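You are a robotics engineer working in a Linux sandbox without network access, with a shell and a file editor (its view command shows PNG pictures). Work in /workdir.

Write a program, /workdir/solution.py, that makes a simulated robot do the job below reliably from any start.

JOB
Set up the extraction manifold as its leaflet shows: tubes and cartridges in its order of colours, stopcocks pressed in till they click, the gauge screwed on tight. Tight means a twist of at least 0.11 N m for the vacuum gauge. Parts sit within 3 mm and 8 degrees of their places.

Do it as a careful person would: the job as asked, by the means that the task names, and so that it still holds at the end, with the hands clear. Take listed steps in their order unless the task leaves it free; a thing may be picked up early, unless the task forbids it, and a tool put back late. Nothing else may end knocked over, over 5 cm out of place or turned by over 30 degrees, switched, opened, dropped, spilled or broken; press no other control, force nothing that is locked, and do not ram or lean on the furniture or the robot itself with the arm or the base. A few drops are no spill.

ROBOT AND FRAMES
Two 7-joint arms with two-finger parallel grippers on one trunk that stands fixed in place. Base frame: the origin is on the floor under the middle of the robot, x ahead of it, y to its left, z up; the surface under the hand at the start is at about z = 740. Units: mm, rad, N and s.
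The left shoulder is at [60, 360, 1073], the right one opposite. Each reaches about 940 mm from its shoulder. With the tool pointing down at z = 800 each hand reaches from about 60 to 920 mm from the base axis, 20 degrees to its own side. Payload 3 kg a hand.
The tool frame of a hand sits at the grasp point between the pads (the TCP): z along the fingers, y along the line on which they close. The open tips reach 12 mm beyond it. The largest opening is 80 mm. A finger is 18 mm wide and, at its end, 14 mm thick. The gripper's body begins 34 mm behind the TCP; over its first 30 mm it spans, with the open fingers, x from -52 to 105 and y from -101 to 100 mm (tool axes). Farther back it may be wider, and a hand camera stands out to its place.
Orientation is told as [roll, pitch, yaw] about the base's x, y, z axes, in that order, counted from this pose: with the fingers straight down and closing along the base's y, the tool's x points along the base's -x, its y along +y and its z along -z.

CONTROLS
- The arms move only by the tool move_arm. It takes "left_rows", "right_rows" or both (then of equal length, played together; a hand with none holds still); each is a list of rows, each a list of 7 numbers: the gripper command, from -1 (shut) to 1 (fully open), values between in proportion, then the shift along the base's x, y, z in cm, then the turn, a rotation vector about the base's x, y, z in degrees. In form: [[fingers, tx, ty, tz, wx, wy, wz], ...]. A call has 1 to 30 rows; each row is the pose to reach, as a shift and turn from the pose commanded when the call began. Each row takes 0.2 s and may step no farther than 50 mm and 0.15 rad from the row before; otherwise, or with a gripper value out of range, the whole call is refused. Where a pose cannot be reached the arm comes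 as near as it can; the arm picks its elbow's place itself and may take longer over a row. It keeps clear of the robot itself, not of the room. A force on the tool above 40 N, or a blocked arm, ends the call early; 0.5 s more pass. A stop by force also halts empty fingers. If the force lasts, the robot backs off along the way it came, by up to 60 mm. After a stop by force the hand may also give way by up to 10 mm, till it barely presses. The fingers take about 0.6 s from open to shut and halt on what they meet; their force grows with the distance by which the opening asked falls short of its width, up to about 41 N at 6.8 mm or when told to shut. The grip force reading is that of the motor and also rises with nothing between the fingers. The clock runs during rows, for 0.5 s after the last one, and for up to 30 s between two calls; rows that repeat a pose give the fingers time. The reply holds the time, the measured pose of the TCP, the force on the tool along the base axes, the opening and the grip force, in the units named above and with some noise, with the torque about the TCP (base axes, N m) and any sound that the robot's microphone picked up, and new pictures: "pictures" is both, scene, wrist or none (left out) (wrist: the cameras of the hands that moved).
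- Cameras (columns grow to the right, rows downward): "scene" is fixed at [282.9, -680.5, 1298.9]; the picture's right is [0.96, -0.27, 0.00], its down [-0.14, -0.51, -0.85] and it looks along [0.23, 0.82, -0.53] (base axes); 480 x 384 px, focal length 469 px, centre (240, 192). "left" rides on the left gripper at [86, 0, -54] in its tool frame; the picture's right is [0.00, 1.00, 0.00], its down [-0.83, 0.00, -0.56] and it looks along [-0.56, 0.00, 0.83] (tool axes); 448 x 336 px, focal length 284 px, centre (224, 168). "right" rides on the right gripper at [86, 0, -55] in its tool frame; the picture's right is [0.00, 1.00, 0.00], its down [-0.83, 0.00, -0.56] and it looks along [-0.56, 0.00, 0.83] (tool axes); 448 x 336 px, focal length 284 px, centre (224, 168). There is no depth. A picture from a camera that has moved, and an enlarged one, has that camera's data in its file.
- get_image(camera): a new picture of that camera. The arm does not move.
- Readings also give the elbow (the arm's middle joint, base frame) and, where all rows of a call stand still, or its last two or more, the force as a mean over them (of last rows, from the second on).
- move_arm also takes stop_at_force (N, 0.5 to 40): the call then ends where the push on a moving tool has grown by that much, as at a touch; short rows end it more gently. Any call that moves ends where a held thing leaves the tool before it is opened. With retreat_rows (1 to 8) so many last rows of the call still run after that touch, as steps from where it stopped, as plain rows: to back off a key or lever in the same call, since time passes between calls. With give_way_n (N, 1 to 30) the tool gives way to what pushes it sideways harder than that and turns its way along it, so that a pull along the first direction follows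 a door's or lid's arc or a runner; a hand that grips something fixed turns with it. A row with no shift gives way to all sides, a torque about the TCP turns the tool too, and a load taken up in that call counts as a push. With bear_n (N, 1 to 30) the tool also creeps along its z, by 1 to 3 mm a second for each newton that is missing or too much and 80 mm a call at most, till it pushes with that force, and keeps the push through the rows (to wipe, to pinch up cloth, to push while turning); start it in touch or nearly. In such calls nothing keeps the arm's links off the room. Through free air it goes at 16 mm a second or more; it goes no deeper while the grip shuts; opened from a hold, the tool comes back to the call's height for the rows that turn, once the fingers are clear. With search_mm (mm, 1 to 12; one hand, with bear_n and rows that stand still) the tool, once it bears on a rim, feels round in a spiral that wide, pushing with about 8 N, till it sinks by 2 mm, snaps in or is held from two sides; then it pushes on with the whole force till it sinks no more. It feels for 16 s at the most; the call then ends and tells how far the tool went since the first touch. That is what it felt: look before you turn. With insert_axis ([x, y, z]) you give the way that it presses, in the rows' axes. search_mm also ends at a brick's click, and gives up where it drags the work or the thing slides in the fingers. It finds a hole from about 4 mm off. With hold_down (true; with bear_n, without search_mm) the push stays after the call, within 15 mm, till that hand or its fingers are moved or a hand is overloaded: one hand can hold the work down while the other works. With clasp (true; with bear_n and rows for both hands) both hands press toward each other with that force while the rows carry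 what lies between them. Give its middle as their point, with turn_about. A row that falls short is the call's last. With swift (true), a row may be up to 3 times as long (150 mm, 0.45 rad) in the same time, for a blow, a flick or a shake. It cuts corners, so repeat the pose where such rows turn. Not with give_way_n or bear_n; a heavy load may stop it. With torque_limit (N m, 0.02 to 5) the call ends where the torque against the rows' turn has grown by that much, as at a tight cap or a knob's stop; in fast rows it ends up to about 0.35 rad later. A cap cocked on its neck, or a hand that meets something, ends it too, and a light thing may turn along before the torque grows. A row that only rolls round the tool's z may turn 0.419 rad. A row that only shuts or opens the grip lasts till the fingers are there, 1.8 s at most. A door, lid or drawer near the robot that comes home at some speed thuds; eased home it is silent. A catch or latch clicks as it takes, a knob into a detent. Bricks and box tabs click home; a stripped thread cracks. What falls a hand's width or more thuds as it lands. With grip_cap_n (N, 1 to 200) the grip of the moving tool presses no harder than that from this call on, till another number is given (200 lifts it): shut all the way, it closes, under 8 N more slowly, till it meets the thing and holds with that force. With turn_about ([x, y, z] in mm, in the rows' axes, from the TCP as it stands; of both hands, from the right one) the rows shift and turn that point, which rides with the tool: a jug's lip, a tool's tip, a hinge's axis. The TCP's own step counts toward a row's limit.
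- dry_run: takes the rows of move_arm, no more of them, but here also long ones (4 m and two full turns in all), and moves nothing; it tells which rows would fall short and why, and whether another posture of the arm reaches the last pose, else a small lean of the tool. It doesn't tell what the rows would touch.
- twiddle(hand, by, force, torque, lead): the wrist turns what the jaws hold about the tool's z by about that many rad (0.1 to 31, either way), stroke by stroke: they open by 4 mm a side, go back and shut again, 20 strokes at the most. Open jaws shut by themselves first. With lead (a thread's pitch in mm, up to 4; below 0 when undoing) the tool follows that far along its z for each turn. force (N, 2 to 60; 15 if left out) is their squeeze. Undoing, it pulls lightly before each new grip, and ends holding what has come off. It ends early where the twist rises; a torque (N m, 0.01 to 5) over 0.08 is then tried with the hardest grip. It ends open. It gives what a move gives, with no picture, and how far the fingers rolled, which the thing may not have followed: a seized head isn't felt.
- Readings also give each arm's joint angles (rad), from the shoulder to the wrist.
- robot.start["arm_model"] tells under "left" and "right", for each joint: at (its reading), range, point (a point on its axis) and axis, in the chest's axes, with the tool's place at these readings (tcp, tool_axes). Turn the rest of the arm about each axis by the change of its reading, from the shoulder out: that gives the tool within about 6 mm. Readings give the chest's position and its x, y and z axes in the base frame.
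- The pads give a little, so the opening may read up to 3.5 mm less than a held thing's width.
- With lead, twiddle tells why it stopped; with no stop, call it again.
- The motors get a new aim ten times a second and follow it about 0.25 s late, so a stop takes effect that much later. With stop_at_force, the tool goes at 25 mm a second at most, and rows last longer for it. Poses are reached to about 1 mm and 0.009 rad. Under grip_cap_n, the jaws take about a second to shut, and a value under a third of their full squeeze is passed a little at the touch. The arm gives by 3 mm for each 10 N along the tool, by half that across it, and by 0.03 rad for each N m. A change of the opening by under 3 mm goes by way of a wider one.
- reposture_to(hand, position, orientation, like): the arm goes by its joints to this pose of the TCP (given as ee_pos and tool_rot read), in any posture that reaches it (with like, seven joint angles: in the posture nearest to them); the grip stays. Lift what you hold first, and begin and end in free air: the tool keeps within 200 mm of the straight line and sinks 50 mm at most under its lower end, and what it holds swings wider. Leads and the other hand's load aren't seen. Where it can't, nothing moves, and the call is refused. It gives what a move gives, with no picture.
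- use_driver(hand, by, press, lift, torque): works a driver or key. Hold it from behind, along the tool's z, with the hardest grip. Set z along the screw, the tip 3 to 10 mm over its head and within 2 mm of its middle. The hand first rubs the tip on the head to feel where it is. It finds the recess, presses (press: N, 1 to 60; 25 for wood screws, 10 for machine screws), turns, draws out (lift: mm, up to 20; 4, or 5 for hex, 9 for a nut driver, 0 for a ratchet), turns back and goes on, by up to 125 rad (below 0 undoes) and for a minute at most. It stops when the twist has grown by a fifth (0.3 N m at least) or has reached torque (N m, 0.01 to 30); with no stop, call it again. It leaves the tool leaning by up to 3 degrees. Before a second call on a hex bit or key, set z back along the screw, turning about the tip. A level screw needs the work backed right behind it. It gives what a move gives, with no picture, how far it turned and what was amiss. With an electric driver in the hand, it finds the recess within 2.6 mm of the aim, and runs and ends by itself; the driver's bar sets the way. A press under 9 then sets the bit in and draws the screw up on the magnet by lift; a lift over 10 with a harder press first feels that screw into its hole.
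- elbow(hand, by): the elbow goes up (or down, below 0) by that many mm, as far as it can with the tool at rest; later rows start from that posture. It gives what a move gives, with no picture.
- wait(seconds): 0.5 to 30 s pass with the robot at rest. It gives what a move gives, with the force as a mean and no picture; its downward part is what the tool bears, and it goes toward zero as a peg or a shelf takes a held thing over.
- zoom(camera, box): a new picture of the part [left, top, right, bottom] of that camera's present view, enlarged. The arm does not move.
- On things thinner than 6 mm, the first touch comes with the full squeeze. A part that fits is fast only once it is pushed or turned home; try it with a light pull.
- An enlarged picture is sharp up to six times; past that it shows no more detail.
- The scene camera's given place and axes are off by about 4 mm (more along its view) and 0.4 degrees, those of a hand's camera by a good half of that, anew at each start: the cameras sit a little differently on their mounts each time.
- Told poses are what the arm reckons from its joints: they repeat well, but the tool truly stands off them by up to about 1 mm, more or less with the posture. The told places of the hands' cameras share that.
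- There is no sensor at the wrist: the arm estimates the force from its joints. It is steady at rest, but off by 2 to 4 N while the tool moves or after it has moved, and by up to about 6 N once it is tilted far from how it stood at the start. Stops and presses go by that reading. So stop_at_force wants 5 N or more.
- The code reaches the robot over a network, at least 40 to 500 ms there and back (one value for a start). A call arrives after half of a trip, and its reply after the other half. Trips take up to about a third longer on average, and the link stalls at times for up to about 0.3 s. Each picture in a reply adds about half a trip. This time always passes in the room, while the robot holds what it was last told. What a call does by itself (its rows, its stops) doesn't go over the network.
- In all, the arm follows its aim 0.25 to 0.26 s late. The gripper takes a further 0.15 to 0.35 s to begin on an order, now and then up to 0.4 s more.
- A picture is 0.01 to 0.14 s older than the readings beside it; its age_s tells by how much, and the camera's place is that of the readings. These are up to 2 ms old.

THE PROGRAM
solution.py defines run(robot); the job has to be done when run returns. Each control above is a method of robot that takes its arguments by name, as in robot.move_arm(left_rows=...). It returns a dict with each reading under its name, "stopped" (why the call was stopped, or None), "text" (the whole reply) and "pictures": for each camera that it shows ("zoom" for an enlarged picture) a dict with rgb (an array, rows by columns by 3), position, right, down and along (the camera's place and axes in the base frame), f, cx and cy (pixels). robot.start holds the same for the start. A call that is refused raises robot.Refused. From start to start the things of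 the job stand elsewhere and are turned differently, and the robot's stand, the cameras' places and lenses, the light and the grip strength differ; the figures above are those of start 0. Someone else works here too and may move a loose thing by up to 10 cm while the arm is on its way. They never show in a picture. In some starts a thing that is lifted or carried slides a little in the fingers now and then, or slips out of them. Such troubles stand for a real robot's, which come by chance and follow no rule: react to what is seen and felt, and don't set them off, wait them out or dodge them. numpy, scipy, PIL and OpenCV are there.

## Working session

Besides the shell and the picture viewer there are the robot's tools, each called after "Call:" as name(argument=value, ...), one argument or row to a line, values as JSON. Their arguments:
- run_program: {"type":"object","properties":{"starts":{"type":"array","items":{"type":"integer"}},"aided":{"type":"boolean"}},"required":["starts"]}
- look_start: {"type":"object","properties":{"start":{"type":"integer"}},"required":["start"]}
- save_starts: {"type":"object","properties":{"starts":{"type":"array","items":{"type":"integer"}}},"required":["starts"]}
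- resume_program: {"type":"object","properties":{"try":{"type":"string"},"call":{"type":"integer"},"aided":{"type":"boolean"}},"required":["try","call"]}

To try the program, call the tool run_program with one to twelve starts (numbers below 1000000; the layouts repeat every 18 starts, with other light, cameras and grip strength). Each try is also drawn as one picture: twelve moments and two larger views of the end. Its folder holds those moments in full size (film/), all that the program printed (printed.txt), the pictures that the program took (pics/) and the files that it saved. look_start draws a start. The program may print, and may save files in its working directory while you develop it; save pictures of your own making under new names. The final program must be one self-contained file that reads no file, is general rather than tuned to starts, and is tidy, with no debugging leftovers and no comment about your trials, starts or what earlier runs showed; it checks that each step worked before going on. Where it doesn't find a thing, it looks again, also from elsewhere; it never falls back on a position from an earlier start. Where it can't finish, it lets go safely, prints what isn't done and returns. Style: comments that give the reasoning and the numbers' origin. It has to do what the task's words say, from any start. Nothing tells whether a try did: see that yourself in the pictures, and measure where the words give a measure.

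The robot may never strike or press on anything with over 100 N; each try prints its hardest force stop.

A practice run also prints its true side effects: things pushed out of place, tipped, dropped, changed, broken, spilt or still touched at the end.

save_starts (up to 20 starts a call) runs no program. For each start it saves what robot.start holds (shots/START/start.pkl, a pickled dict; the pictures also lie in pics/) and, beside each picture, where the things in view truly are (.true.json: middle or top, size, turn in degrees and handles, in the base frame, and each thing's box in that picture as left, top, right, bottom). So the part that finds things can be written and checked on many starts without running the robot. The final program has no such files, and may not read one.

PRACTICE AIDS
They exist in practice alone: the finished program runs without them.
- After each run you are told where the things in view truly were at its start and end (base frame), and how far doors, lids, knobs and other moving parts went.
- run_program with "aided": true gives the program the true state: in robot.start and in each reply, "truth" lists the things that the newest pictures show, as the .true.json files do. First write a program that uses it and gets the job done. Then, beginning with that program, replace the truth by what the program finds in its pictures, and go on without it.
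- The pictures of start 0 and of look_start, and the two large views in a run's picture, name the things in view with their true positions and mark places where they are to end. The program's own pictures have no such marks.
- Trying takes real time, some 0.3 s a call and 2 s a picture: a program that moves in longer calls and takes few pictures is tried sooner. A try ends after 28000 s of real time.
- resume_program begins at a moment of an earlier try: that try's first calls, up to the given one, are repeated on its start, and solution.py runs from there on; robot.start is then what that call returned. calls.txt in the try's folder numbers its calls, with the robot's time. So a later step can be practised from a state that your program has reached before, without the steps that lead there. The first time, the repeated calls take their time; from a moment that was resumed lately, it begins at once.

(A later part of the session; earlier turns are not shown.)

View /workdir/runs/030_start73/film.png

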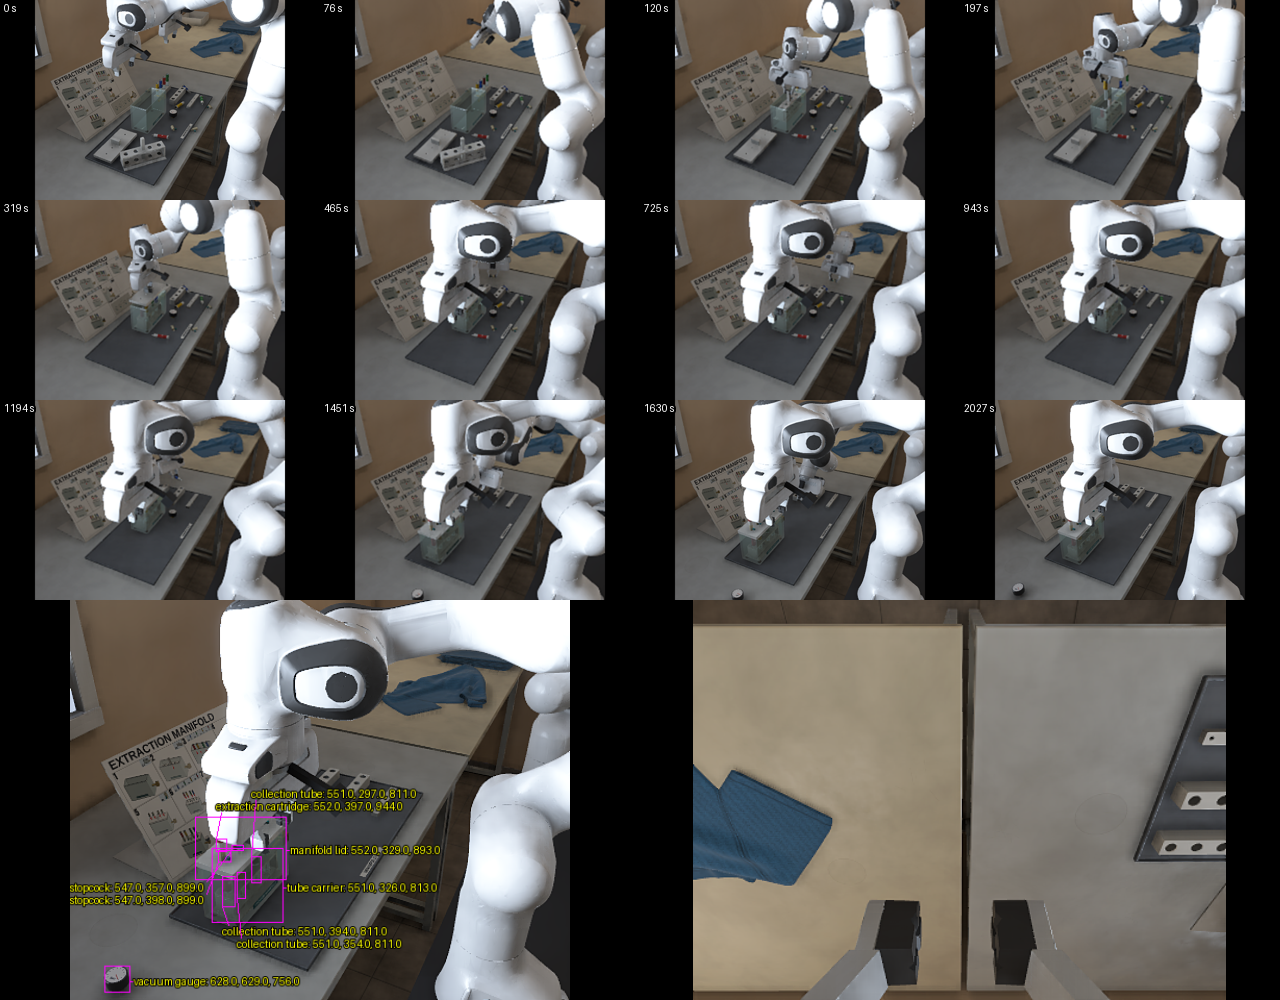

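```bash
cd /workdir && ls && wc -l src/*.py && cat build.sh
```

```text
build.sh
dev.py
devlog.py
dv.py
ed.py
lg.sh
meas.py
mont.py
pics
runs
shots
sim.py
solution.py
src
src_020
src_021
src_023
src_025
src_026
src_029
src_old
start0
tmp
x1.py
x10.py
x11.py
x12.py
x13.py
x2.py
x22.py
x3.py
x4.py
x5.py
x6.py
x7.py
x8.py
x9.py
xlib.py
   173 src/a_geometry.py
   281 src/b_fitting.py
   189 src/c_things.py
   216 src/d_arm.py
   365 src/e_bench.py
    71 src/f_mover.py
   322 src/g_eyes.py
   284 src/h_hands.py
   310 src/i_job.py
  2211 total
#!/bin/bash
# build.sh: clean program. build.sh dev [state.pkl|-] ['extra python']: with logging, optionally resuming from a saved state
cd /workdir
cat src/*.py > solution.py
if [ -n "$1" ]; then
  cat devlog.py >> solution.py
  if [ -n "$2" ] && [ "$2" != "-" ]; then echo "D.state='$(base64 -w0 $2)'" >> solution.py; fi
  if [ -n "$3" ]; then if [ -f "$3" ]; then cat "$3" >> solution.py; else echo "$3" >> solution.py; fi; fi
fi
python -c "import ast;ast.parse(open('solution.py').read())" && wc -l solution.py
```

```bash
cd /workdir && cat src/d_arm.py src/e_bench.py src/f_mover.py
```

```text
# --------------------------------------------------------------------------------------------------
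# An arm: its hand's bulk, its reach, its moves and its camera
# --------------------------------------------------------------------------------------------------

# The hand camera in the tool frame, as told; its axes are right, down and along.
MOUNT = pose((86, 0, -54.5), axes((-0.5625, 0, 0.8268), Y))
POSTURE = np.array([0.3, 0.0, 0.0, 2.0, 0.0, 1.2, 0.0])        # elbow up, all joints far from their ends


def fingers(gap):
    """Pad, slanted shank and root of both fingers, in the tool frame."""
    solids = []
    for side in (-1, 1):
        for x, inner, outer, z in ((9, 0, 15, (-5.5, 12.2)), (10, 7, 21, (-15, -5.5)), (10.5, 10, 26.5, (-34, -15))):
            solids.append(box((-x, x), (side * (gap / 2 + inner), side * (gap / 2 + outer)), z))
    return solids


def finger_skin(gap):
    """Points on both fingers. The shank slants out from 16 to 26.5 mm and is set back behind the pad."""
    points = []
    for z in (12.2, 9, 6, 3, 0, -3, -5.5, -6, -9, -12, -15, -19, -23, -28, -34):
        half, inner, outer = (9, 0, 15) if z >= -5.5 else (10.5, 7, np.interp(-z, (5.5, 23), (16, 26.5)))
        grid = np.stack(np.meshgrid(np.linspace(-half, half, 7), np.linspace(inner, outer, 6) + gap / 2, z), -1)
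        points += [grid.reshape(-1, 3)] if z > 12 else [grid[[0, -1]].reshape(-1, 3), grid[:, [0, -1]].reshape(-1, 3)]
    points = np.concatenate(points)
    return np.concatenate([points, points * (1, -1, 1)])


def finger_edges(gap):
    """Those edges of the dark finger ends that the hand's own camera sees."""
    shape = Shape()
    for side in (-1, 1):
        y = side * (gap / 2 + np.array([2.0, 2.5, 7.5, 8.4, 9.0, 9.72]))
        shape.line((8.75, y[5], -5), (8.75, y[5], 7), -side * Y, DARK, step=0.6)
        shape.line((7.3, y[1], 11.09), (7.3, y[4], 11.09), -Z, DARK, step=0.5)
        shape.line((-8.75, y[0], -5.4), (-8.75, y[2], -5.4), Z, DARK, step=0.5)
        shape.line((-7.5, y[3], -5.4), (7.5, y[3], -5.4), -side * Y, DARK, step=1)
    return shape


# The rest of the hand, measured in pictures that one hand took of the other: its body, the box at its
# side, the camera and its stalk, then the flange, the guiding grip and the wrist.
HAND = np.concatenate([solid.skin(step) for solid, step in (
    (box((-19, 19), (-102, 102), (-60, -34)), 9), (box((-32, 32), (-104, 104), (-112, -60)), 13),
    (box((-53, -30), (-18, 18), (-82, -44)), 9), (Solid(pose((95.5, 0, -66.5), MOUNT[:3, :3]), (12.5, 14, 12.5)), 9),
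    (rod((30, 0, -95), (85, 0, -72), 8), 10), (rod((0, 0, -110), (0, 0, -170), 46), 18),
    (rod((0, 0, -135), (-66, 66, -135), 26), 18), (rod((0, 0, -170), (0, 0, -280), 62), 22))])


class Trouble(Exception):
    """A step did not go as planned."""


class Arm:
    def __init__(self, robot, name):
        self.robot, self.name, self.side = robot, name, 1 if name == 'left' else -1
        model = robot.start['arm_model'][name]
        chest = pose(robot.start['chest position'], np.transpose(robot.start['chest axes']))
        self.model_joints, self.limits = np.array(model['at']), np.array(model['range'])
        self.pivots, self.hinges = carry(chest, model['point']), np.array(model['axis']) @ chest[:3, :3].T
        self.model_tool = chest @ pose(model['tcp'], np.transpose(model['tool_axes']))
        self.length = self.stretch(POSTURE + np.outer(np.linspace(-2, 0, 41), np.eye(7)[3])).max()
        self.mount, self.white = MOUNT, np.full(3, 210.0)
        self.lens = robot.start['pictures'][name]
        self.opening = 80.0
        self.load, self.grip = None, None       # what the hand holds, and that thing's pose in the tool frame
        self.balked = []                        # tool poses that the arm has failed to get to
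        self.clicks = 0                         # stopcocks heard to snap in, less those heard to pop loose
        self.note(robot.start)

    def note(self, reply):
        """Takes in the robot's reply."""
        self.reply = reply
        turn = Rotation.from_euler('xyz', reply[self.name + '_tool_rot']).as_matrix()
        self.tool = pose(reply[self.name + '_ee_pos'], turn @ DOWN)
        self.joints = np.array(reply[self.name + '_joint angles'])
        self.gap = reply[self.name + '_finger_gap']
        self.listen(reply)
        if self.load:
            self.load.T = self.tool @ self.grip
            if self.gap < 3 or 'left the tool' in (reply['stopped'] or ''):         # the thinnest hold reads 6
                thing, self.load = self.load, None
                thing.lose()
                raise Trouble(f'the {thing.name} slipped out of the fingers')

    def listen(self, reply):
        sounds = re.findall(r'\w+', ' '.join(re.findall(r'^heard.*', reply['text'], re.MULTILINE)))
        self.clicks += sounds.count('snap') - sounds.count('pop')
        return reply

    def kinematics(self, joints):
        """Tool poses, Jacobians, and the joints' places and axes, for rows of joint angles."""
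        T = np.tile(np.eye(4), (len(joints), 1, 1))
        hinges, pivots = [], []
        for k in range(7):
            hinges.append(T[:, :3, :3] @ self.hinges[k])
            pivots.append(T[:, :3, :3] @ self.pivots[k] + T[:, :3, 3])
            step = np.tile(np.eye(4), (len(joints), 1, 1))
            step[:, :3, :3] = Rotation.from_rotvec(
                np.outer(joints[:, k] - self.model_joints[k], self.hinges[k])).as_matrix()
            step[:, :3, 3] = self.pivots[k] - step[:, :3, :3] @ self.pivots[k]
            T = T @ step
        T = T @ self.model_tool
        hinges, pivots = np.stack(hinges, 2), np.stack(pivots, 2)
        return T, np.concatenate([np.cross(hinges, T[:, :3, 3:] - pivots, axis=1), 300 * hinges], 1), pivots, hinges

    def stretch(self, joints):
        """How far the wrist is from the shoulder."""
        pivots = self.kinematics(joints)[2]
        return np.linalg.norm(pivots[:, :, 5] - pivots[:, :, 1], axis=1)

    def solve(self, goals, seed=POSTURE):
        """Joint angles for these tool poses, and how far each set stays from the joints' ends (rad).

        Damped least squares, with a radian counted as 300 mm. The last joint turns freely and is
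        brought into its range at the end. The stretched arm is an end too, 150 mm short of it
        counting as a radian. Where a pose is out of reach the margin is negative.
        """
        goals = np.asarray(goals)
        joints = np.broadcast_to(seed, (len(goals), 7)).copy()
        low, high = self.limits[:6].T
        for k in range(40):
            T, J = self.kinematics(joints)[:2]
            turn = Rotation.from_matrix(goals[:, :3, :3] @ T[:, :3, :3].transpose(0, 2, 1)).as_rotvec()
            miss = np.concatenate([goals[:, :3, 3] - T[:, :3, 3], 300 * turn], 1)
            ease = np.zeros_like(joints)
            if k < 30:
                ease[:, :6] = (np.maximum(low + 0.5 - joints[:, :6], 0) - np.maximum(joints[:, :6] - high + 0.5, 0)) / 2
                ease[:, 2] -= 0.1 * joints[:, 2]
            rest = miss - np.einsum('nij,nj->ni', J, ease)
            push = np.linalg.solve(J @ J.transpose(0, 2, 1) + 20.0 ** 2 * np.eye(6), rest[..., None])
            step = ease + (J.transpose(0, 2, 1) @ push)[..., 0]
            joints += step / np.maximum(np.abs(step[:, :6]).max(1, keepdims=True) / 0.3, 1)
            joints[:, :6] = np.clip(joints[:, :6], low, high)
        middle = self.limits[6].mean()
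        joints[:, 6] = middle + wrapped(joints[:, 6] - middle, 2 * np.pi)
        margin = np.minimum(joints - self.limits[:, 0], self.limits[:, 1] - joints).min(1)
        margin = np.minimum(margin, (self.length - self.stretch(joints)) / 150)
        return joints, np.where(np.linalg.norm(miss, axis=1) < 1, margin, -1.0)

    def forearm(self, joints):
        """Points along the underside of the forearm, from the wrist on, for rows of joint angles.

        It is 65 mm in radius. Its last half has a cheek of 45 mm radius that stands 85 mm toward the other arm.
        """
        _, _, pivots, hinges = self.kinematics(joints)
        wrist, elbow, outward = (v[:, None, None] for v in (pivots[..., 5], pivots[..., 3], self.side * hinges[..., 5]))
        middle = wrist + np.linspace(0, 1, 16)[:, None, None] * (elbow - wrist)
        under = unit([-Z, X - Z, -X - Z, Y - Z, -Y - Z, X, Y, -X, -Y])
        cheek = middle[:, :9] - 85 * outward
        return np.concatenate([middle + 65 * under, cheek + 45 * under], 1).reshape(len(joints), -1, 3)

    def lift_elbow(self):
        """The arm picks its elbow's place itself and may let it sink to one side, but the plans count on a high one."""
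        planned, actual = self.kinematics(np.r_[self.solve([self.tool])[0], [self.joints]])[2][:, 2, 3]
        if planned > actual + 20:
            self.note(self.robot.elbow(hand=self.name, by=float(planned - actual)))

    def rows(self, poses):
        """Rows to these poses, counted from where the tool stands."""
        return [[self.opening / 40 - 1, *(T[:3, 3] - self.tool[:3, 3]) / 10,
                 *np.degrees(rotvec(T[:3, :3] @ self.tool[:3, :3].T))] for T in poses]

    def move(self, *goals, step=45.0, opening=None, hold=0, **options):
        """Straight moves through the goals. Returns why the arm was stopped, or None."""
        if opening is not None:
            self.opening = float(min(opening, 80))
        poses, last = [], self.tool
        for goal in goals:
            shift, turn = goal[:3, 3] - last[:3, 3], rotvec(goal[:3, :3] @ last[:3, :3].T)
            count = int(max(np.linalg.norm(shift) / step, np.linalg.norm(turn) / 0.135)) + 1
            poses += [nudged(last, np.r_[shift, np.degrees(turn)] * k / count, last[:3, 3])
                      for k in range(1, count + 1)]
            last = goal
        poses += [last] * hold
        # 23 rows turn by less than half a turn, which keeps the rotation vectors unambiguous.
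        for k in range(0, len(poses), 23):
            self.note(self.robot.move_arm(**{self.name + '_rows': self.rows(poses[k:k + 23])}, **options))
            if self.reply['stopped']:
                return self.reply['stopped']
        return None

    def swing(self, goal, joints):
        """Goes by the joints, in free air."""
        turn = Rotation.from_matrix(goal[:3, :3] @ DOWN).as_euler('xyz')
        self.note(self.robot.reposture_to(hand=self.name, position=goal[:3, 3].tolist(), orientation=turn.tolist(),
                                          like=joints.tolist()))

    def off(self, goal):
        return apart(self.tool, goal)

    def calibrate(self, pictures):
        """Finds how the camera truly sits on its mount from where it shows the open fingers."""
        views = [View(picture, MOUNT, np.full(3, np.percentile(picture['rgb'], 95))) for picture in pictures]
        T, _ = fit(finger_edges(self.gap), pose(), views, 7, (3, 3, 3, 0.25, 0.25, 0.25), pivot=MOUNT[:3, 3], rounds=4)
        self.mount = inverse(T) @ MOUNT

    def view(self, picture):
        return View(picture, self.tool @ self.mount, self.white, [s.at(self.tool) for s in fingers(self.gap)])

    def picture(self):
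        return self.listen(self.robot.get_image(camera=self.name))['pictures'][self.name]

    def look(self, points=None):
        """A picture from this hand, enlarged to the points if there are any."""
        if points is None:
            return self.view(self.picture())
        size = np.array(self.lens['rgb'].shape[1::-1], float)
        pixels = self.view(self.lens).pixels(points)
        half = size / 2 * np.clip((np.ptp(pixels, axis=0) / size).max(), 1 / 6, 1)      # sharp up to six times
        middle = np.clip((pixels.max(0) + pixels.min(0)) / 2, half, size - half)
        zoom = self.robot.zoom(camera=self.name, box=np.r_[middle - half, middle + half].tolist())
        return self.view(self.listen(zoom)['pictures']['zoom'])


# --------------------------------------------------------------------------------------------------
# What stands on the bench, and how a hand gets to it
# --------------------------------------------------------------------------------------------------

# For the parts that may lie on their side: the barrel's radius, the stretch of it that the pads may
# hold, and where along it they should be for the part to be stood up.
BARRELS = {'stopcock': (7.0, (0, 25), (18, 23)), 'cartridge': (7.8, (0, 64), (42, 52)),
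           'tube': (8.0, (0, 100), (78, 92))}


class Thing:
    def __init__(self, kind, shape, colour=None):
        self.kind, self.shape, self.colour = kind, shape, colour
        self.name = f'{colour} {kind}' if colour else kind
        self.T = None                   # its pose, as long as that is known
        self.last = None                # where it was when it was lost
        self.source = None              # the pose from which it was last lifted
        self.placed = False
        self.propped = False            # whether it has come to rest tilted, on or against something
        self.slender = kind in BARRELS
        self.bulk = TANK_BULK if shape is TANK else shape.solids
        self.skin = np.concatenate([solid.skin(2.5 if self.slender else 8) for solid in self.bulk])
        # The point on its axis about which it is looked for and turned: the middle of what shows best.
        self.core = Z * {'stopcock': 12.5, 'cartridge': 39, 'tube': 75, 'carrier': 53}.get(kind, 0)

    @property
    def upright(self):
        return angle(self.T[:3, 2], Z) < 25

    @property
    def from_hole(self):
        return self.slender and self.source is not None and angle(self.source[:3, 2], Z) < 25

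    @property
    def middle(self):
        return carry(self.T, self.core)

    def points(self, margin=0.0):
        """Points that enclose it with a margin."""
        return np.concatenate([carry(self.T, self.skin) + margin * way for way in (X, Y, Z, -X, -Y, -Z)])

    def solids(self):
        return [] if self.T is None else [solid.at(self.T) for solid in self.bulk]

    def attitudes(self):
        """How it may be turned after a fall, in steps of 12 degrees: anyhow if it is slender, else tipped a little."""
        tips = [about(about(Z, way) @ X, tilt) for tilt in range(0, 181 if self.slender else 37, 12)
                for way in np.arange(0, 360, 12 / max(np.sin(np.radians(tilt)), 0.01))]
        if not self.slender:
            return [tip @ self.T[:3, :3] for tip in tips]
        return [tip @ about(Z, roll) for tip in tips for roll in range(0, 360, 360 if self.colour else 60)]

    def lose(self):
        if self.T is not None:
            self.T, self.last, self.placed, self.propped = None, self.middle, False, False


class Room:
    """The obstacles and the floors under them as they stand at one moment."""

    def __init__(self, solids, floors):
        self.solids, self.floors, self.reliefs = solids, floors, {}

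    def relief(self, margin, over_floor=None):
        over_floor = margin if over_floor is None else over_floor
< truncated lines 284-381 >
... tool poses, the thing's pose in the tool once the pads have squared it up,
    the widths that the fingers must pass and that they shut on, and a cost for each way."""

    def __init__(self, tools, grips, widths, shut, costs):
        self.tools, self.grips, self.widths, self.shut, self.costs = (
            tools, grips, *np.broadcast_arrays(widths, shut, costs))

    def __len__(self):
        return len(self.tools)

    def ranks(self):
        """The numbers of those that can be made, the cheapest first."""
        return np.argsort(self.costs)[:np.isfinite(self.costs).sum()]

    def __getitem__(self, which):
        return Grasps(self.tools[which], self.grips[which], self.widths[which], self.shut[which], self.costs[which])


def poses(places, turns):
    T = np.tile(np.eye(4), (len(turns), 1, 1))
    T[:, :3, 3], T[:, :3, :3] = places, turns
    return T


def turned(order, *degrees):
    return Rotation.from_euler(order, np.column_stack(degrees), degrees=True).as_matrix()


def spun(T, step):
    """The pose, turned about its own z in these steps."""
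    return T @ poses(0, turned('Z', np.arange(0, 360, step)))


# How a standing thing is held: the TCP's height on it, how far the hand may lean back and forth, and the
# thing's width at each of the hand's yaws (at 0 the fingers close along its y). The first yaw is the
# steadiest. The pads stay over a stopcock's handle, and the camera must still see the gauge's dial.
HOLDS = {'carrier': (108, (-25, 25), {90: 14, 0: 14}), 'lid': (35.5, (-25, 25), {0: 14, 90: 42}),
         'stopcock': (25, (-8, 8), {90: 14}), 'tube': (99, (-15, 15), dict.fromkeys(range(90, 270, 30), 16)),
         'gauge': (33, (-15, 25), dict.fromkeys(range(0, 180, 15), 40))}
# The tank is held by the 12 mm pipe to its valve. At this lean the hand passes both wall and valve by 4 mm.
PIPE_HOLD = pose((0, -115, 66), about(X, 39) @ about(Z, 90) @ DOWN) @ pose(-3.35 * Z)


def top_grasps(thing):
    """Grasps from above on a standing thing."""
    height, (least, most), widths = HOLDS[thing.kind]
    yaw, width, lean = np.transpose([(yaw + flip, width, lean) for yaw, width in widths.items() for flip in (0, 180)
                                     for lean in (0, -8, 8, -15, 15, -25, 25) if least <= lean <= most])
    local = poses(height * Z, turned('ZY', yaw, lean) @ DOWN)
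    costs = np.abs(lean) / 10 + 3 * (yaw % 180 != yaw[0]) * (thing.kind != 'gauge')
    # A tube is round, so however it is taken, its x is from then on counted along the pads' way.
    held = poses(height * Z, turned('ZY', 0 * yaw + 90, lean) @ DOWN) if thing.kind == 'tube' else local
    return Grasps(thing.T @ local, np.linalg.inv(held), width, width, costs)


PAD = box((-9.5, 9.5), (-99, 99), (-6, 12.7))           # all that lies between the pads, with 0.5 mm to spare
FINGER = box((-9.5, 9.5), (-99, 99), (-34, 12.7))


def side_grasps(thing, to_stand, settings):
    """Grasps on a lying part: fit to stand it up with, or else just to shift it with.

    A grasp is skewed about the upright, leans toward the part's top, has a station along the part and
    goes aside of it, is rolled about it, stays short of the full depth, and may be turned round. In a
    skewed one the part swings square to the pads as they shut, unless they meet its two ends.
    """
    radius, stretch, _ = BARRELS[thing.kind]
    skew, lean, station, aside, roll, short, flip = settings.T
    skew, flip = skew.clip(-90, 90), 180 * (flip > 0)
    axis = thing.T[:3, 2]
    across = unit(np.cross(Z, axis))
    lying = np.column_stack([axis, across, np.cross(axis, across)])
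    # The pad is 18 by 17.7 mm with its middle 3.35 mm past the TCP. Its lowest corner goes 5.5 mm under the axis.
    height = 9 * np.abs(np.sin(np.radians(lean))) + 8.85 * np.cos(np.radians(lean)) - 5.5 + short

    def tools(skews, asides):
        rolled = lying @ turned('ZX', skews, roll)
        turns = rolled @ turned('YZ', lean, flip) @ DOWN
        middle = station[:, None] * axis + asides[:, None] * rolled[..., 0] + height[:, None] * rolled[..., 2]
        return poses(thing.T[:3, 3] + middle - 3.35 * turns[..., 2], turns)

    taken, grips = tools(skew, aside), np.linalg.inv(tools(0 * skew, 0 * aside)) @ thing.T
    # The fingers are centred on all that they must pass on their way down.
    low, high = np.zeros((2, len(taken)))
    for points in np.array_split(thing.skin, 12):           # in lots, to spare memory
        skin = riding(np.linalg.inv(taken) @ thing.T, points)
        enter, leave = FINGER.span(skin, -taken[:, None, 2, :3] * (1, 0, 1))
        passed = np.where((enter < leave) & (leave > 0), skin[..., 1], 0)
        low, high = np.minimum(low, passed.min(1)), np.maximum(high, passed.max(1))
    taken[:, :3, 3] += taken[:, :3, 1] * (low + high)[:, None] / 2
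    ticks = np.arange(stretch[0] + 0.5, stretch[1])[:, None] * Z
    inside = [-PAD.distance(riding(T, ticks)) for T in (grips, np.linalg.inv(taken) @ thing.T)]
    held = (np.array(inside) > 0.5).sum(2).min(0)           # mm of the barrel between the pads
    costs = np.abs(roll) / 10 + short / 2 + np.abs(aside) / 6 + np.maximum(13 - held, 0) / 3
    sound = held >= 7
    if to_stand:
        squared = riding(grips, thing.skin)
        sound &= ~((PAD.distance(squared) < 0) & (np.abs(squared[..., 1]) > radius + 0.3)).any(1)
        costs += np.abs(skew) / 6 + np.abs(lean - 40) / 20          # the more it leans, the less the hand tilts later
    else:
        costs += np.abs(skew) / 25 + np.abs(lean) / 40 + np.abs(station - np.mean(stretch)) / 15
    if thing.kind != 'stopcock':
        # A long part shoots out of pads that meet it askew at an end. It is taken well within its
        # barrel, or else by both ends with its axis safely inside the pads.
        within = np.abs(station - np.mean(stretch)) < np.ptp(stretch) / 2 - 8 - 0.35 * np.abs(skew)
        sound &= (np.abs(skew) < 45) & within | (np.abs(skew) > 86) & (inside[1].min(1) > 3)
    return Grasps(taken, grips, high - low, 2 * radius, np.where(sound, costs, np.inf))


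def fingers_free(relief, tools, gaps):
    free, gaps = np.zeros(len(tools), bool), np.ceil(gaps)
    for gap in np.unique(gaps):
        free[gaps == gap] = relief.rise(tools[gaps == gap], finger_skin(gap)) < 0
    return free


SLACKS = (5.0, 3.0, 1.5, 0.7)           # mm to spare on either side of a finger; the arm misses a pose by up to 1


def roomy(room, grasps):
    """The grasps, opened as wide as the room allows and costing the more the tighter that is."""
    slacks = np.zeros(len(grasps))
    hopeful = np.flatnonzero(grasps.costs < np.inf)
    hopeful = hopeful[room.relief(SLACKS[-1], 0.8).rise(grasps.tools[hopeful], finger_skin(16)[::7]) < 0]
    hopeful = hopeful[room.relief(4).rise(grasps.tools[hopeful], HAND) < 0]
    for slack in SLACKS:
        left = hopeful[(slacks[hopeful] == 0) & (grasps.widths[hopeful] + 2 * slack <= 80)]
        for share in (1, 0.66, 0.33, 0):            # all along the fingers' way as they shut
            gaps = share * (grasps.widths[left] + 2 * slack) + (1 - share) * grasps.shut[left]
            left = left[fingers_free(room.relief(slack, 0.8), grasps.tools[left], gaps)]
        slacks[left] = slack
    costs = np.where(slacks > 0, grasps.costs + 7.5 / np.maximum(slacks, SLACKS[-1]), np.inf)
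    return Grasps(grasps.tools, grasps.grips, grasps.widths + 2 * slacks, grasps.shut, costs)


def lying_grasps(thing, to_stand, room, seed):
    """Random side grasps. In a tight spot few of them have room, so more are tried near the best of those."""
    _, stretch, stations = BARRELS[thing.kind]
    # For each setting its range, and the share of grasps that leave it at zero.
    if to_stand:        # with the camera over the tip, so that it shows the tip going in
        ranges = (-16, 16, 0.6), (-4, 48, 0), (*stations, 0), (0, 0, 0), (-18, 18, 0.5), (0, 3, 0.6), (0, 0, 0)
    else:               # a tenth each are square to the part and along it
        ranges = (-110, 110, 0.1), (-48, 48, 0.2), (*stretch, 0), (-6, 6, 0.5), (-18, 18, 0.5), (0, 3, 0.6), (-1, 1, 0)
    (low, high, plain), random, size = np.transpose(ranges), np.random.default_rng(seed), (1200 if to_stand else 6000, 7)
    settings = random.uniform(low, high, size) * (random.random(size) >= plain)
    for _ in range(3):
        grasps = roomy(room, side_grasps(thing, to_stand, settings))
        settings = settings[grasps.ranks()]
        if not len(settings) or grasps.costs.min() < 3.5:
            break
        steps = random.normal(0, (3, 6, 2, 1, 3, 0.7, 0), (1200, 7)) * (random.random((1200, 7)) < 0.6)
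        settings = np.r_[settings[:600], np.clip(np.resize(settings[:20], steps.shape) + steps, low, high)]
    return grasps


def strain(arm, tools, room):
    """A cost for each tool pose: none where the arm is at ease and on its own side, infinite where it
    cannot take the pose, or not 40 mm above it, or not with its forearm clear."""
    if not len(tools):
        return np.zeros(0)
    joints, margin = arm.solve(tools)
    margin = np.minimum(margin, arm.solve(pose(40 * Z) @ tools, joints)[1])
    forearm = arm.forearm(joints)
    free, wide = ((room.relief(gap, 15).under(forearm) < forearm[..., 2]).all(1) for gap in (15, 40))
    # Reaching 75 degrees across, as seen from its shoulder, an arm meets the other one.
    ways = np.stack([tools[:, :3, 3], forearm[:, 0]]) - arm.pivots[1]
    across = np.degrees(np.arctan2(-arm.side * ways[..., 1], ways[..., 0])).max(0)
    # With the sixth joint near zero the fifth and the last one line up, and must spin for small moves.
    twist = 3 * np.maximum(np.abs(joints[:, 4]) - 1.6, 0) + 4 * np.maximum(0.7 - joints[:, 5], 0)
    costs = 10 * np.maximum(0.4 - margin, 0) + np.maximum(across - 35, 0) / 15 + twist + 2 * ~wide
    for goal in arm.balked:
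        costs += [5 * (apart(goal, tool) < 100) for tool in tools]
    return np.where(free & (margin > 0.06) & (np.abs(joints[:, 4]) < 2.2) & (across < 62), costs, np.inf)


def route(arm, goal, relief, points):
    """Tool poses that lead up, across and down to the goal, no higher than the relief demands.

    The tool turns as it would if the joints went straight to their goal, so that none runs into its
    end. If the arm cannot do that along a straight line, the tool also bends its way as they would
    have it. Returns None if the arm cannot follow either.
    """
    end = arm.solve([goal])[0][0]
    way = goal[:3, 3] - arm.tool[:3, 3]
    count = 4 * int(max(np.linalg.norm(way) / 44, np.abs(end - arm.joints)[[0, 4, 5, 6]].sum() / 0.2) + 1)
    shares = np.linspace(0, 1, count + 1)[:, None]
    joints = arm.joints + shares * (end - arm.joints)
    bent = arm.kinematics(joints)[0]
    straight = poses(arm.tool[:3, 3] + shares * way, bent[:, :3, :3])
    if arm.off(pose(arm.tool[:3, 3], goal[:3, :3])) < 60:
        turn = rotvec(goal[:3, :3] @ arm.tool[:3, :3].T)
        straight[:, :3, :3] = Rotation.from_rotvec(shares * turn).as_matrix() @ arm.tool[:3, :3]
    for path in (straight, bent):
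        path[0], path[-1] = arm.tool, goal
        rise = relief.rise(path, points)
        needed = maximum_filter1d(np.where(rise > 0, path[:, 2, 3] + rise, 0), 9)       # every fourth pose is a row
        heights = np.maximum(path[:, 2, 3], needed)
        path[:, 2, 3] = np.minimum(np.maximum.accumulate(heights), np.maximum.accumulate(heights[::-1])[::-1])
        if (arm.solve(path[4::4], joints[4::4])[1] > 0.01).all():
            return [*path[::4], goal]
    return None


# --------------------------------------------------------------------------------------------------
# Getting about: one arm works at a time, and the other one waits at its own side
# --------------------------------------------------------------------------------------------------

HIGH = 1130.0           # a tool at this height is clear of everything; the leaflet reaches to 1005


class Mover:
    def __init__(self, robot, bench):
        self.bench, self.arms, self.parked = bench, (Arm(robot, 'left'), Arm(robot, 'right')), set()

    def glide(self, arm, goal, opening=None):
        """Takes the tool to a pose, from above and with 12 mm to spare on the way. Returns whether it got there."""
        points = [HAND, finger_skin(arm.gap), finger_skin(opening or arm.gap)]
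        points = np.concatenate(points + ([carry(arm.grip, arm.load.skin)] if arm.load else []))
        path = route(arm, goal, self.bench.room([arm.load]).relief(12), points)
        if path and arm.move(*path, opening=opening):
            raise Trouble(f'the {arm.name} hand was stopped on its way: {arm.reply["stopped"]}')
        return arm.off(goal) < 8

    def retire(self, arm):
        """Takes the tool to its waiting place; if the joints are wound up for that, then by a swing in free air."""
        waiting = pose((330, 560 * arm.side, HIGH), DOWN)
        if not self.glide(arm, waiting):
            arm.move(pose((*arm.tool[:2, 3], max(arm.tool[2, 3], HIGH)), arm.tool[:3, :3]))
            arm.swing(waiting, arm.solve([waiting])[0][0])

    def go(self, arm, goal, opening=None):
        if not self.glide(arm, goal, opening):
            self.retire(arm)
            if not self.glide(arm, goal, opening):
                arm.balked.append(goal)
                raise Trouble(f'the {arm.name} hand cannot get where it should')

    def park(self, arm):
        if arm not in self.parked:
            self.retire(arm)
            self.parked.add(arm)

    def travel(self, arm, goal, opening=None):
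        for other in self.arms:
            if other is not arm:
                self.park(other)
        self.parked.discard(arm)
        self.go(arm, goal, opening)
        arm.lift_elbow()

    def handiest(self, tools, room):
        """The arm that takes one of these tool poses most easily, and that pose."""
        costs = np.array([strain(arm, tools, room) + [arm.off(tool) / 200 for tool in tools] for arm in self.arms])
        if not np.isfinite(costs).any():
            raise Trouble('no hand can get there')
        which, k = np.unravel_index(costs.argmin(), costs.shape)
        return self.arms[which], tools[k]

    def vantage(self, point, distance, way=-Z):
        """Takes a camera to look at a point along that way; if something is in the hand's way, then leaning
        forward from it or from farther off. Returns its arm."""
        room, points = self.bench.room(), np.concatenate([HAND, finger_skin(80)])
        for farther, lean in itertools.product((0, 80, 160), (0, 0.25, 0.5)):
            along = unit(way + lean * X)
            tools = spun(pose(point - (distance + farther) * along, axes(along, Y)), 30) @ inverse(MOUNT)
            try:
                arm, tool = self.handiest(tools[room.relief(20).rise(tools, points) < 0], room)
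            except Trouble:
                continue
            self.travel(arm, tool)
            return arm
        raise Trouble('no hand can get there to look')
```

```bash
cd /workdir && sed -n 55,170p src/e_bench.py
```

```text
    def lose(self):
        if self.T is not None:
            self.T, self.last, self.placed, self.propped = None, self.middle, False, False


class Room:
    """The obstacles and the floors under them as they stand at one moment."""

    def __init__(self, solids, floors):
        self.solids, self.floors, self.reliefs = solids, floors, {}

    def relief(self, margin, over_floor=None):
        over_floor = margin if over_floor is None else over_floor
        if (margin, over_floor) not in self.reliefs:
            solids = [solid.grown(margin) for solid in self.solids] + [solid.grown(over_floor) for solid in self.floors]
            self.reliefs[margin, over_floor] = Relief(solids, TABLE + over_floor)
        return self.reliefs[margin, over_floor]


class Bench:
    def __init__(self):
        self.tray, self.leaflet = Thing('tray', TRAY), Thing('leaflet', LEAFLET)
        self.tank, self.carrier = Thing('tank', TANK), Thing('carrier', CARRIER)
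        self.lid, self.gauge = Thing('lid', LID), Thing('gauge', GAUGE)
        self.tubes = [Thing('tube', TUBES[colour], colour) for colour in COLOURS]
        self.stopcocks = [Thing('stopcock', STOPCOCK) for _ in PLACES]
        self.cartridges = [Thing('cartridge', CARTRIDGES[colour], colour) for colour in COLOURS]
        self.parts = [self.carrier, *self.tubes, self.lid, *self.stopcocks, *self.cartridges, self.gauge]
        self.order = None               # the leaflet's colours, from left to right
        self.home = self.berth = None   # the pose in which the tank belongs, and the one that it is bound for

    def room(self, but=(), finished=False):
        """The room without some things; if `finished`, with the whole manifold at home and where it is bound for."""
        things = [thing for thing in (self.leaflet, self.tank, *self.parts) if thing not in but]
        solids = self.tray.solids()[5:] + [solid for thing in things for solid in thing.solids()]
        if finished:
            solids += [solid.at(T) for T in (self.home, self.berth) for solid in MANIFOLD_BULK]
        return Room(solids, self.tray.solids()[:5])

    def aboard(self):
        """The tank, and all that is mounted on it or has fallen onto it."""
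        over = box((-44, 44), (-98, 98), (0, 300)).at(self.tank.T)
        return [self.tank] + [part for part in self.parts
                              if part.placed or part.T is not None and over.distance(part.middle) < 0]

    def stand_tank(self, T):
        """Takes note that the tank stands in this pose."""
        change = T @ inverse(self.tank.T)
        for thing in self.aboard():
            thing.T = change @ thing.T

    def coloured(self):
        """The solids of all known things that have strong colours."""
        return [solid for thing in (self.leaflet, *self.tubes, *self.stopcocks, *self.cartridges)
                for solid in thing.solids()] + self.tank.solids()[1:]

    def scattered(self):
        """The small parts that are known to lie about."""
        return [part for part in self.parts if part.T is not None and not part.placed
                and (part is self.gauge or part.slender and not part.upright)]

    def ground(self, points):
        """The height of what a part would lie on at these points: table, tray, rim or the closed lid."""
        heights = np.full(np.shape(points)[:-1], TABLE)
        for solid in self.tray.solids()[:5] + self.lid.solids()[:self.lid.placed]:
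            enter, leave = solid.span(points * (X + Y), Z)
            heights = np.where(enter < leave, np.maximum(heights, leave), heights)
        return heights

    def level(self, points, axis=None):
        """Whether the ground is equally high under the points."""
        return np.ptp(self.ground(points), axis=axis) < 1

    def resting(self, part, T):
        """The pose of a lying part once it has sunk and tipped until its middle is as low as the ground allows."""
        rods = [solid for solid in part.bulk if solid.round]
        stations = np.concatenate([solid.T[2, 3] + solid.half[2] * np.linspace(-1, 1, 12) for solid in rods])
        balance = (stations.min() + stations.max()) / 2
        middle, way = carry(T, balance * Z), unit(T[:3, 2] * (X + Y))
        ground = self.ground(middle + np.outer(stations - balance, way))
        ground[ground > self.ground(middle) + 10] = TABLE           # beside the lid, not on it
        slopes = np.radians(np.arange(-40, 40.1, 0.4))
        least = ground + np.repeat([solid.half[0] for solid in rods], 12)
        heights = (least - np.outer(slopes, stations - balance)).max(1)
        k = (heights + 0.01 * np.abs(slopes)).argmin()
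        R = about(np.cross(way, Z), np.degrees(slopes[k] - np.arcsin(T[2, 2]))) @ T[:3, :3]
        return pose(np.r_[middle[:2], heights[k]] - balance * R[:, 2], R)

    def lying_poses(self, part, point):
        """The ways in which a slender part may lie at this point.

        A stopcock rolls till its handle touches, 16 degrees under the level, on either side.
        """
        for yaw, roll in itertools.product(range(0, 360, 10), (74, -74) if part.kind == 'stopcock' else (0,)):
            R = about(Z, yaw) @ about(Y, 90) @ about(Z, roll)
            yield self.resting(part, pose(point - R @ part.core, R))


def from_tank(T, point):
    """How far a hand that reaches down to the point is from the tank, if that stands in this pose."""
    return min(solid.distance(carry(inverse(T), point + 60 * Z)) for solid in TANK_BULK)


def swept(solids, way, points):
    """Whether solids that go along this way run into the points, or come within 3 mm of them."""
    spans = (solid.grown(margin).span(points, -way) for solid in solids for margin in (0, 3))
    return any(((0 < enter) & (enter < leave) & (enter < 1)).any() for enter, leave in spans)


class Grasps:
    """Ways to take a thing: tool poses, the thing's pose in the tool once the pads have squared it up,
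    the widths that the fingers must pass and that they shut on, and a cost for each way."""

    def __init__(self, tools, grips, widths, shut, costs):
        self.tools, self.grips, self.widths, self.shut, self.costs = (
            tools, grips, *np.broadcast_arrays(widths, shut, costs))
```

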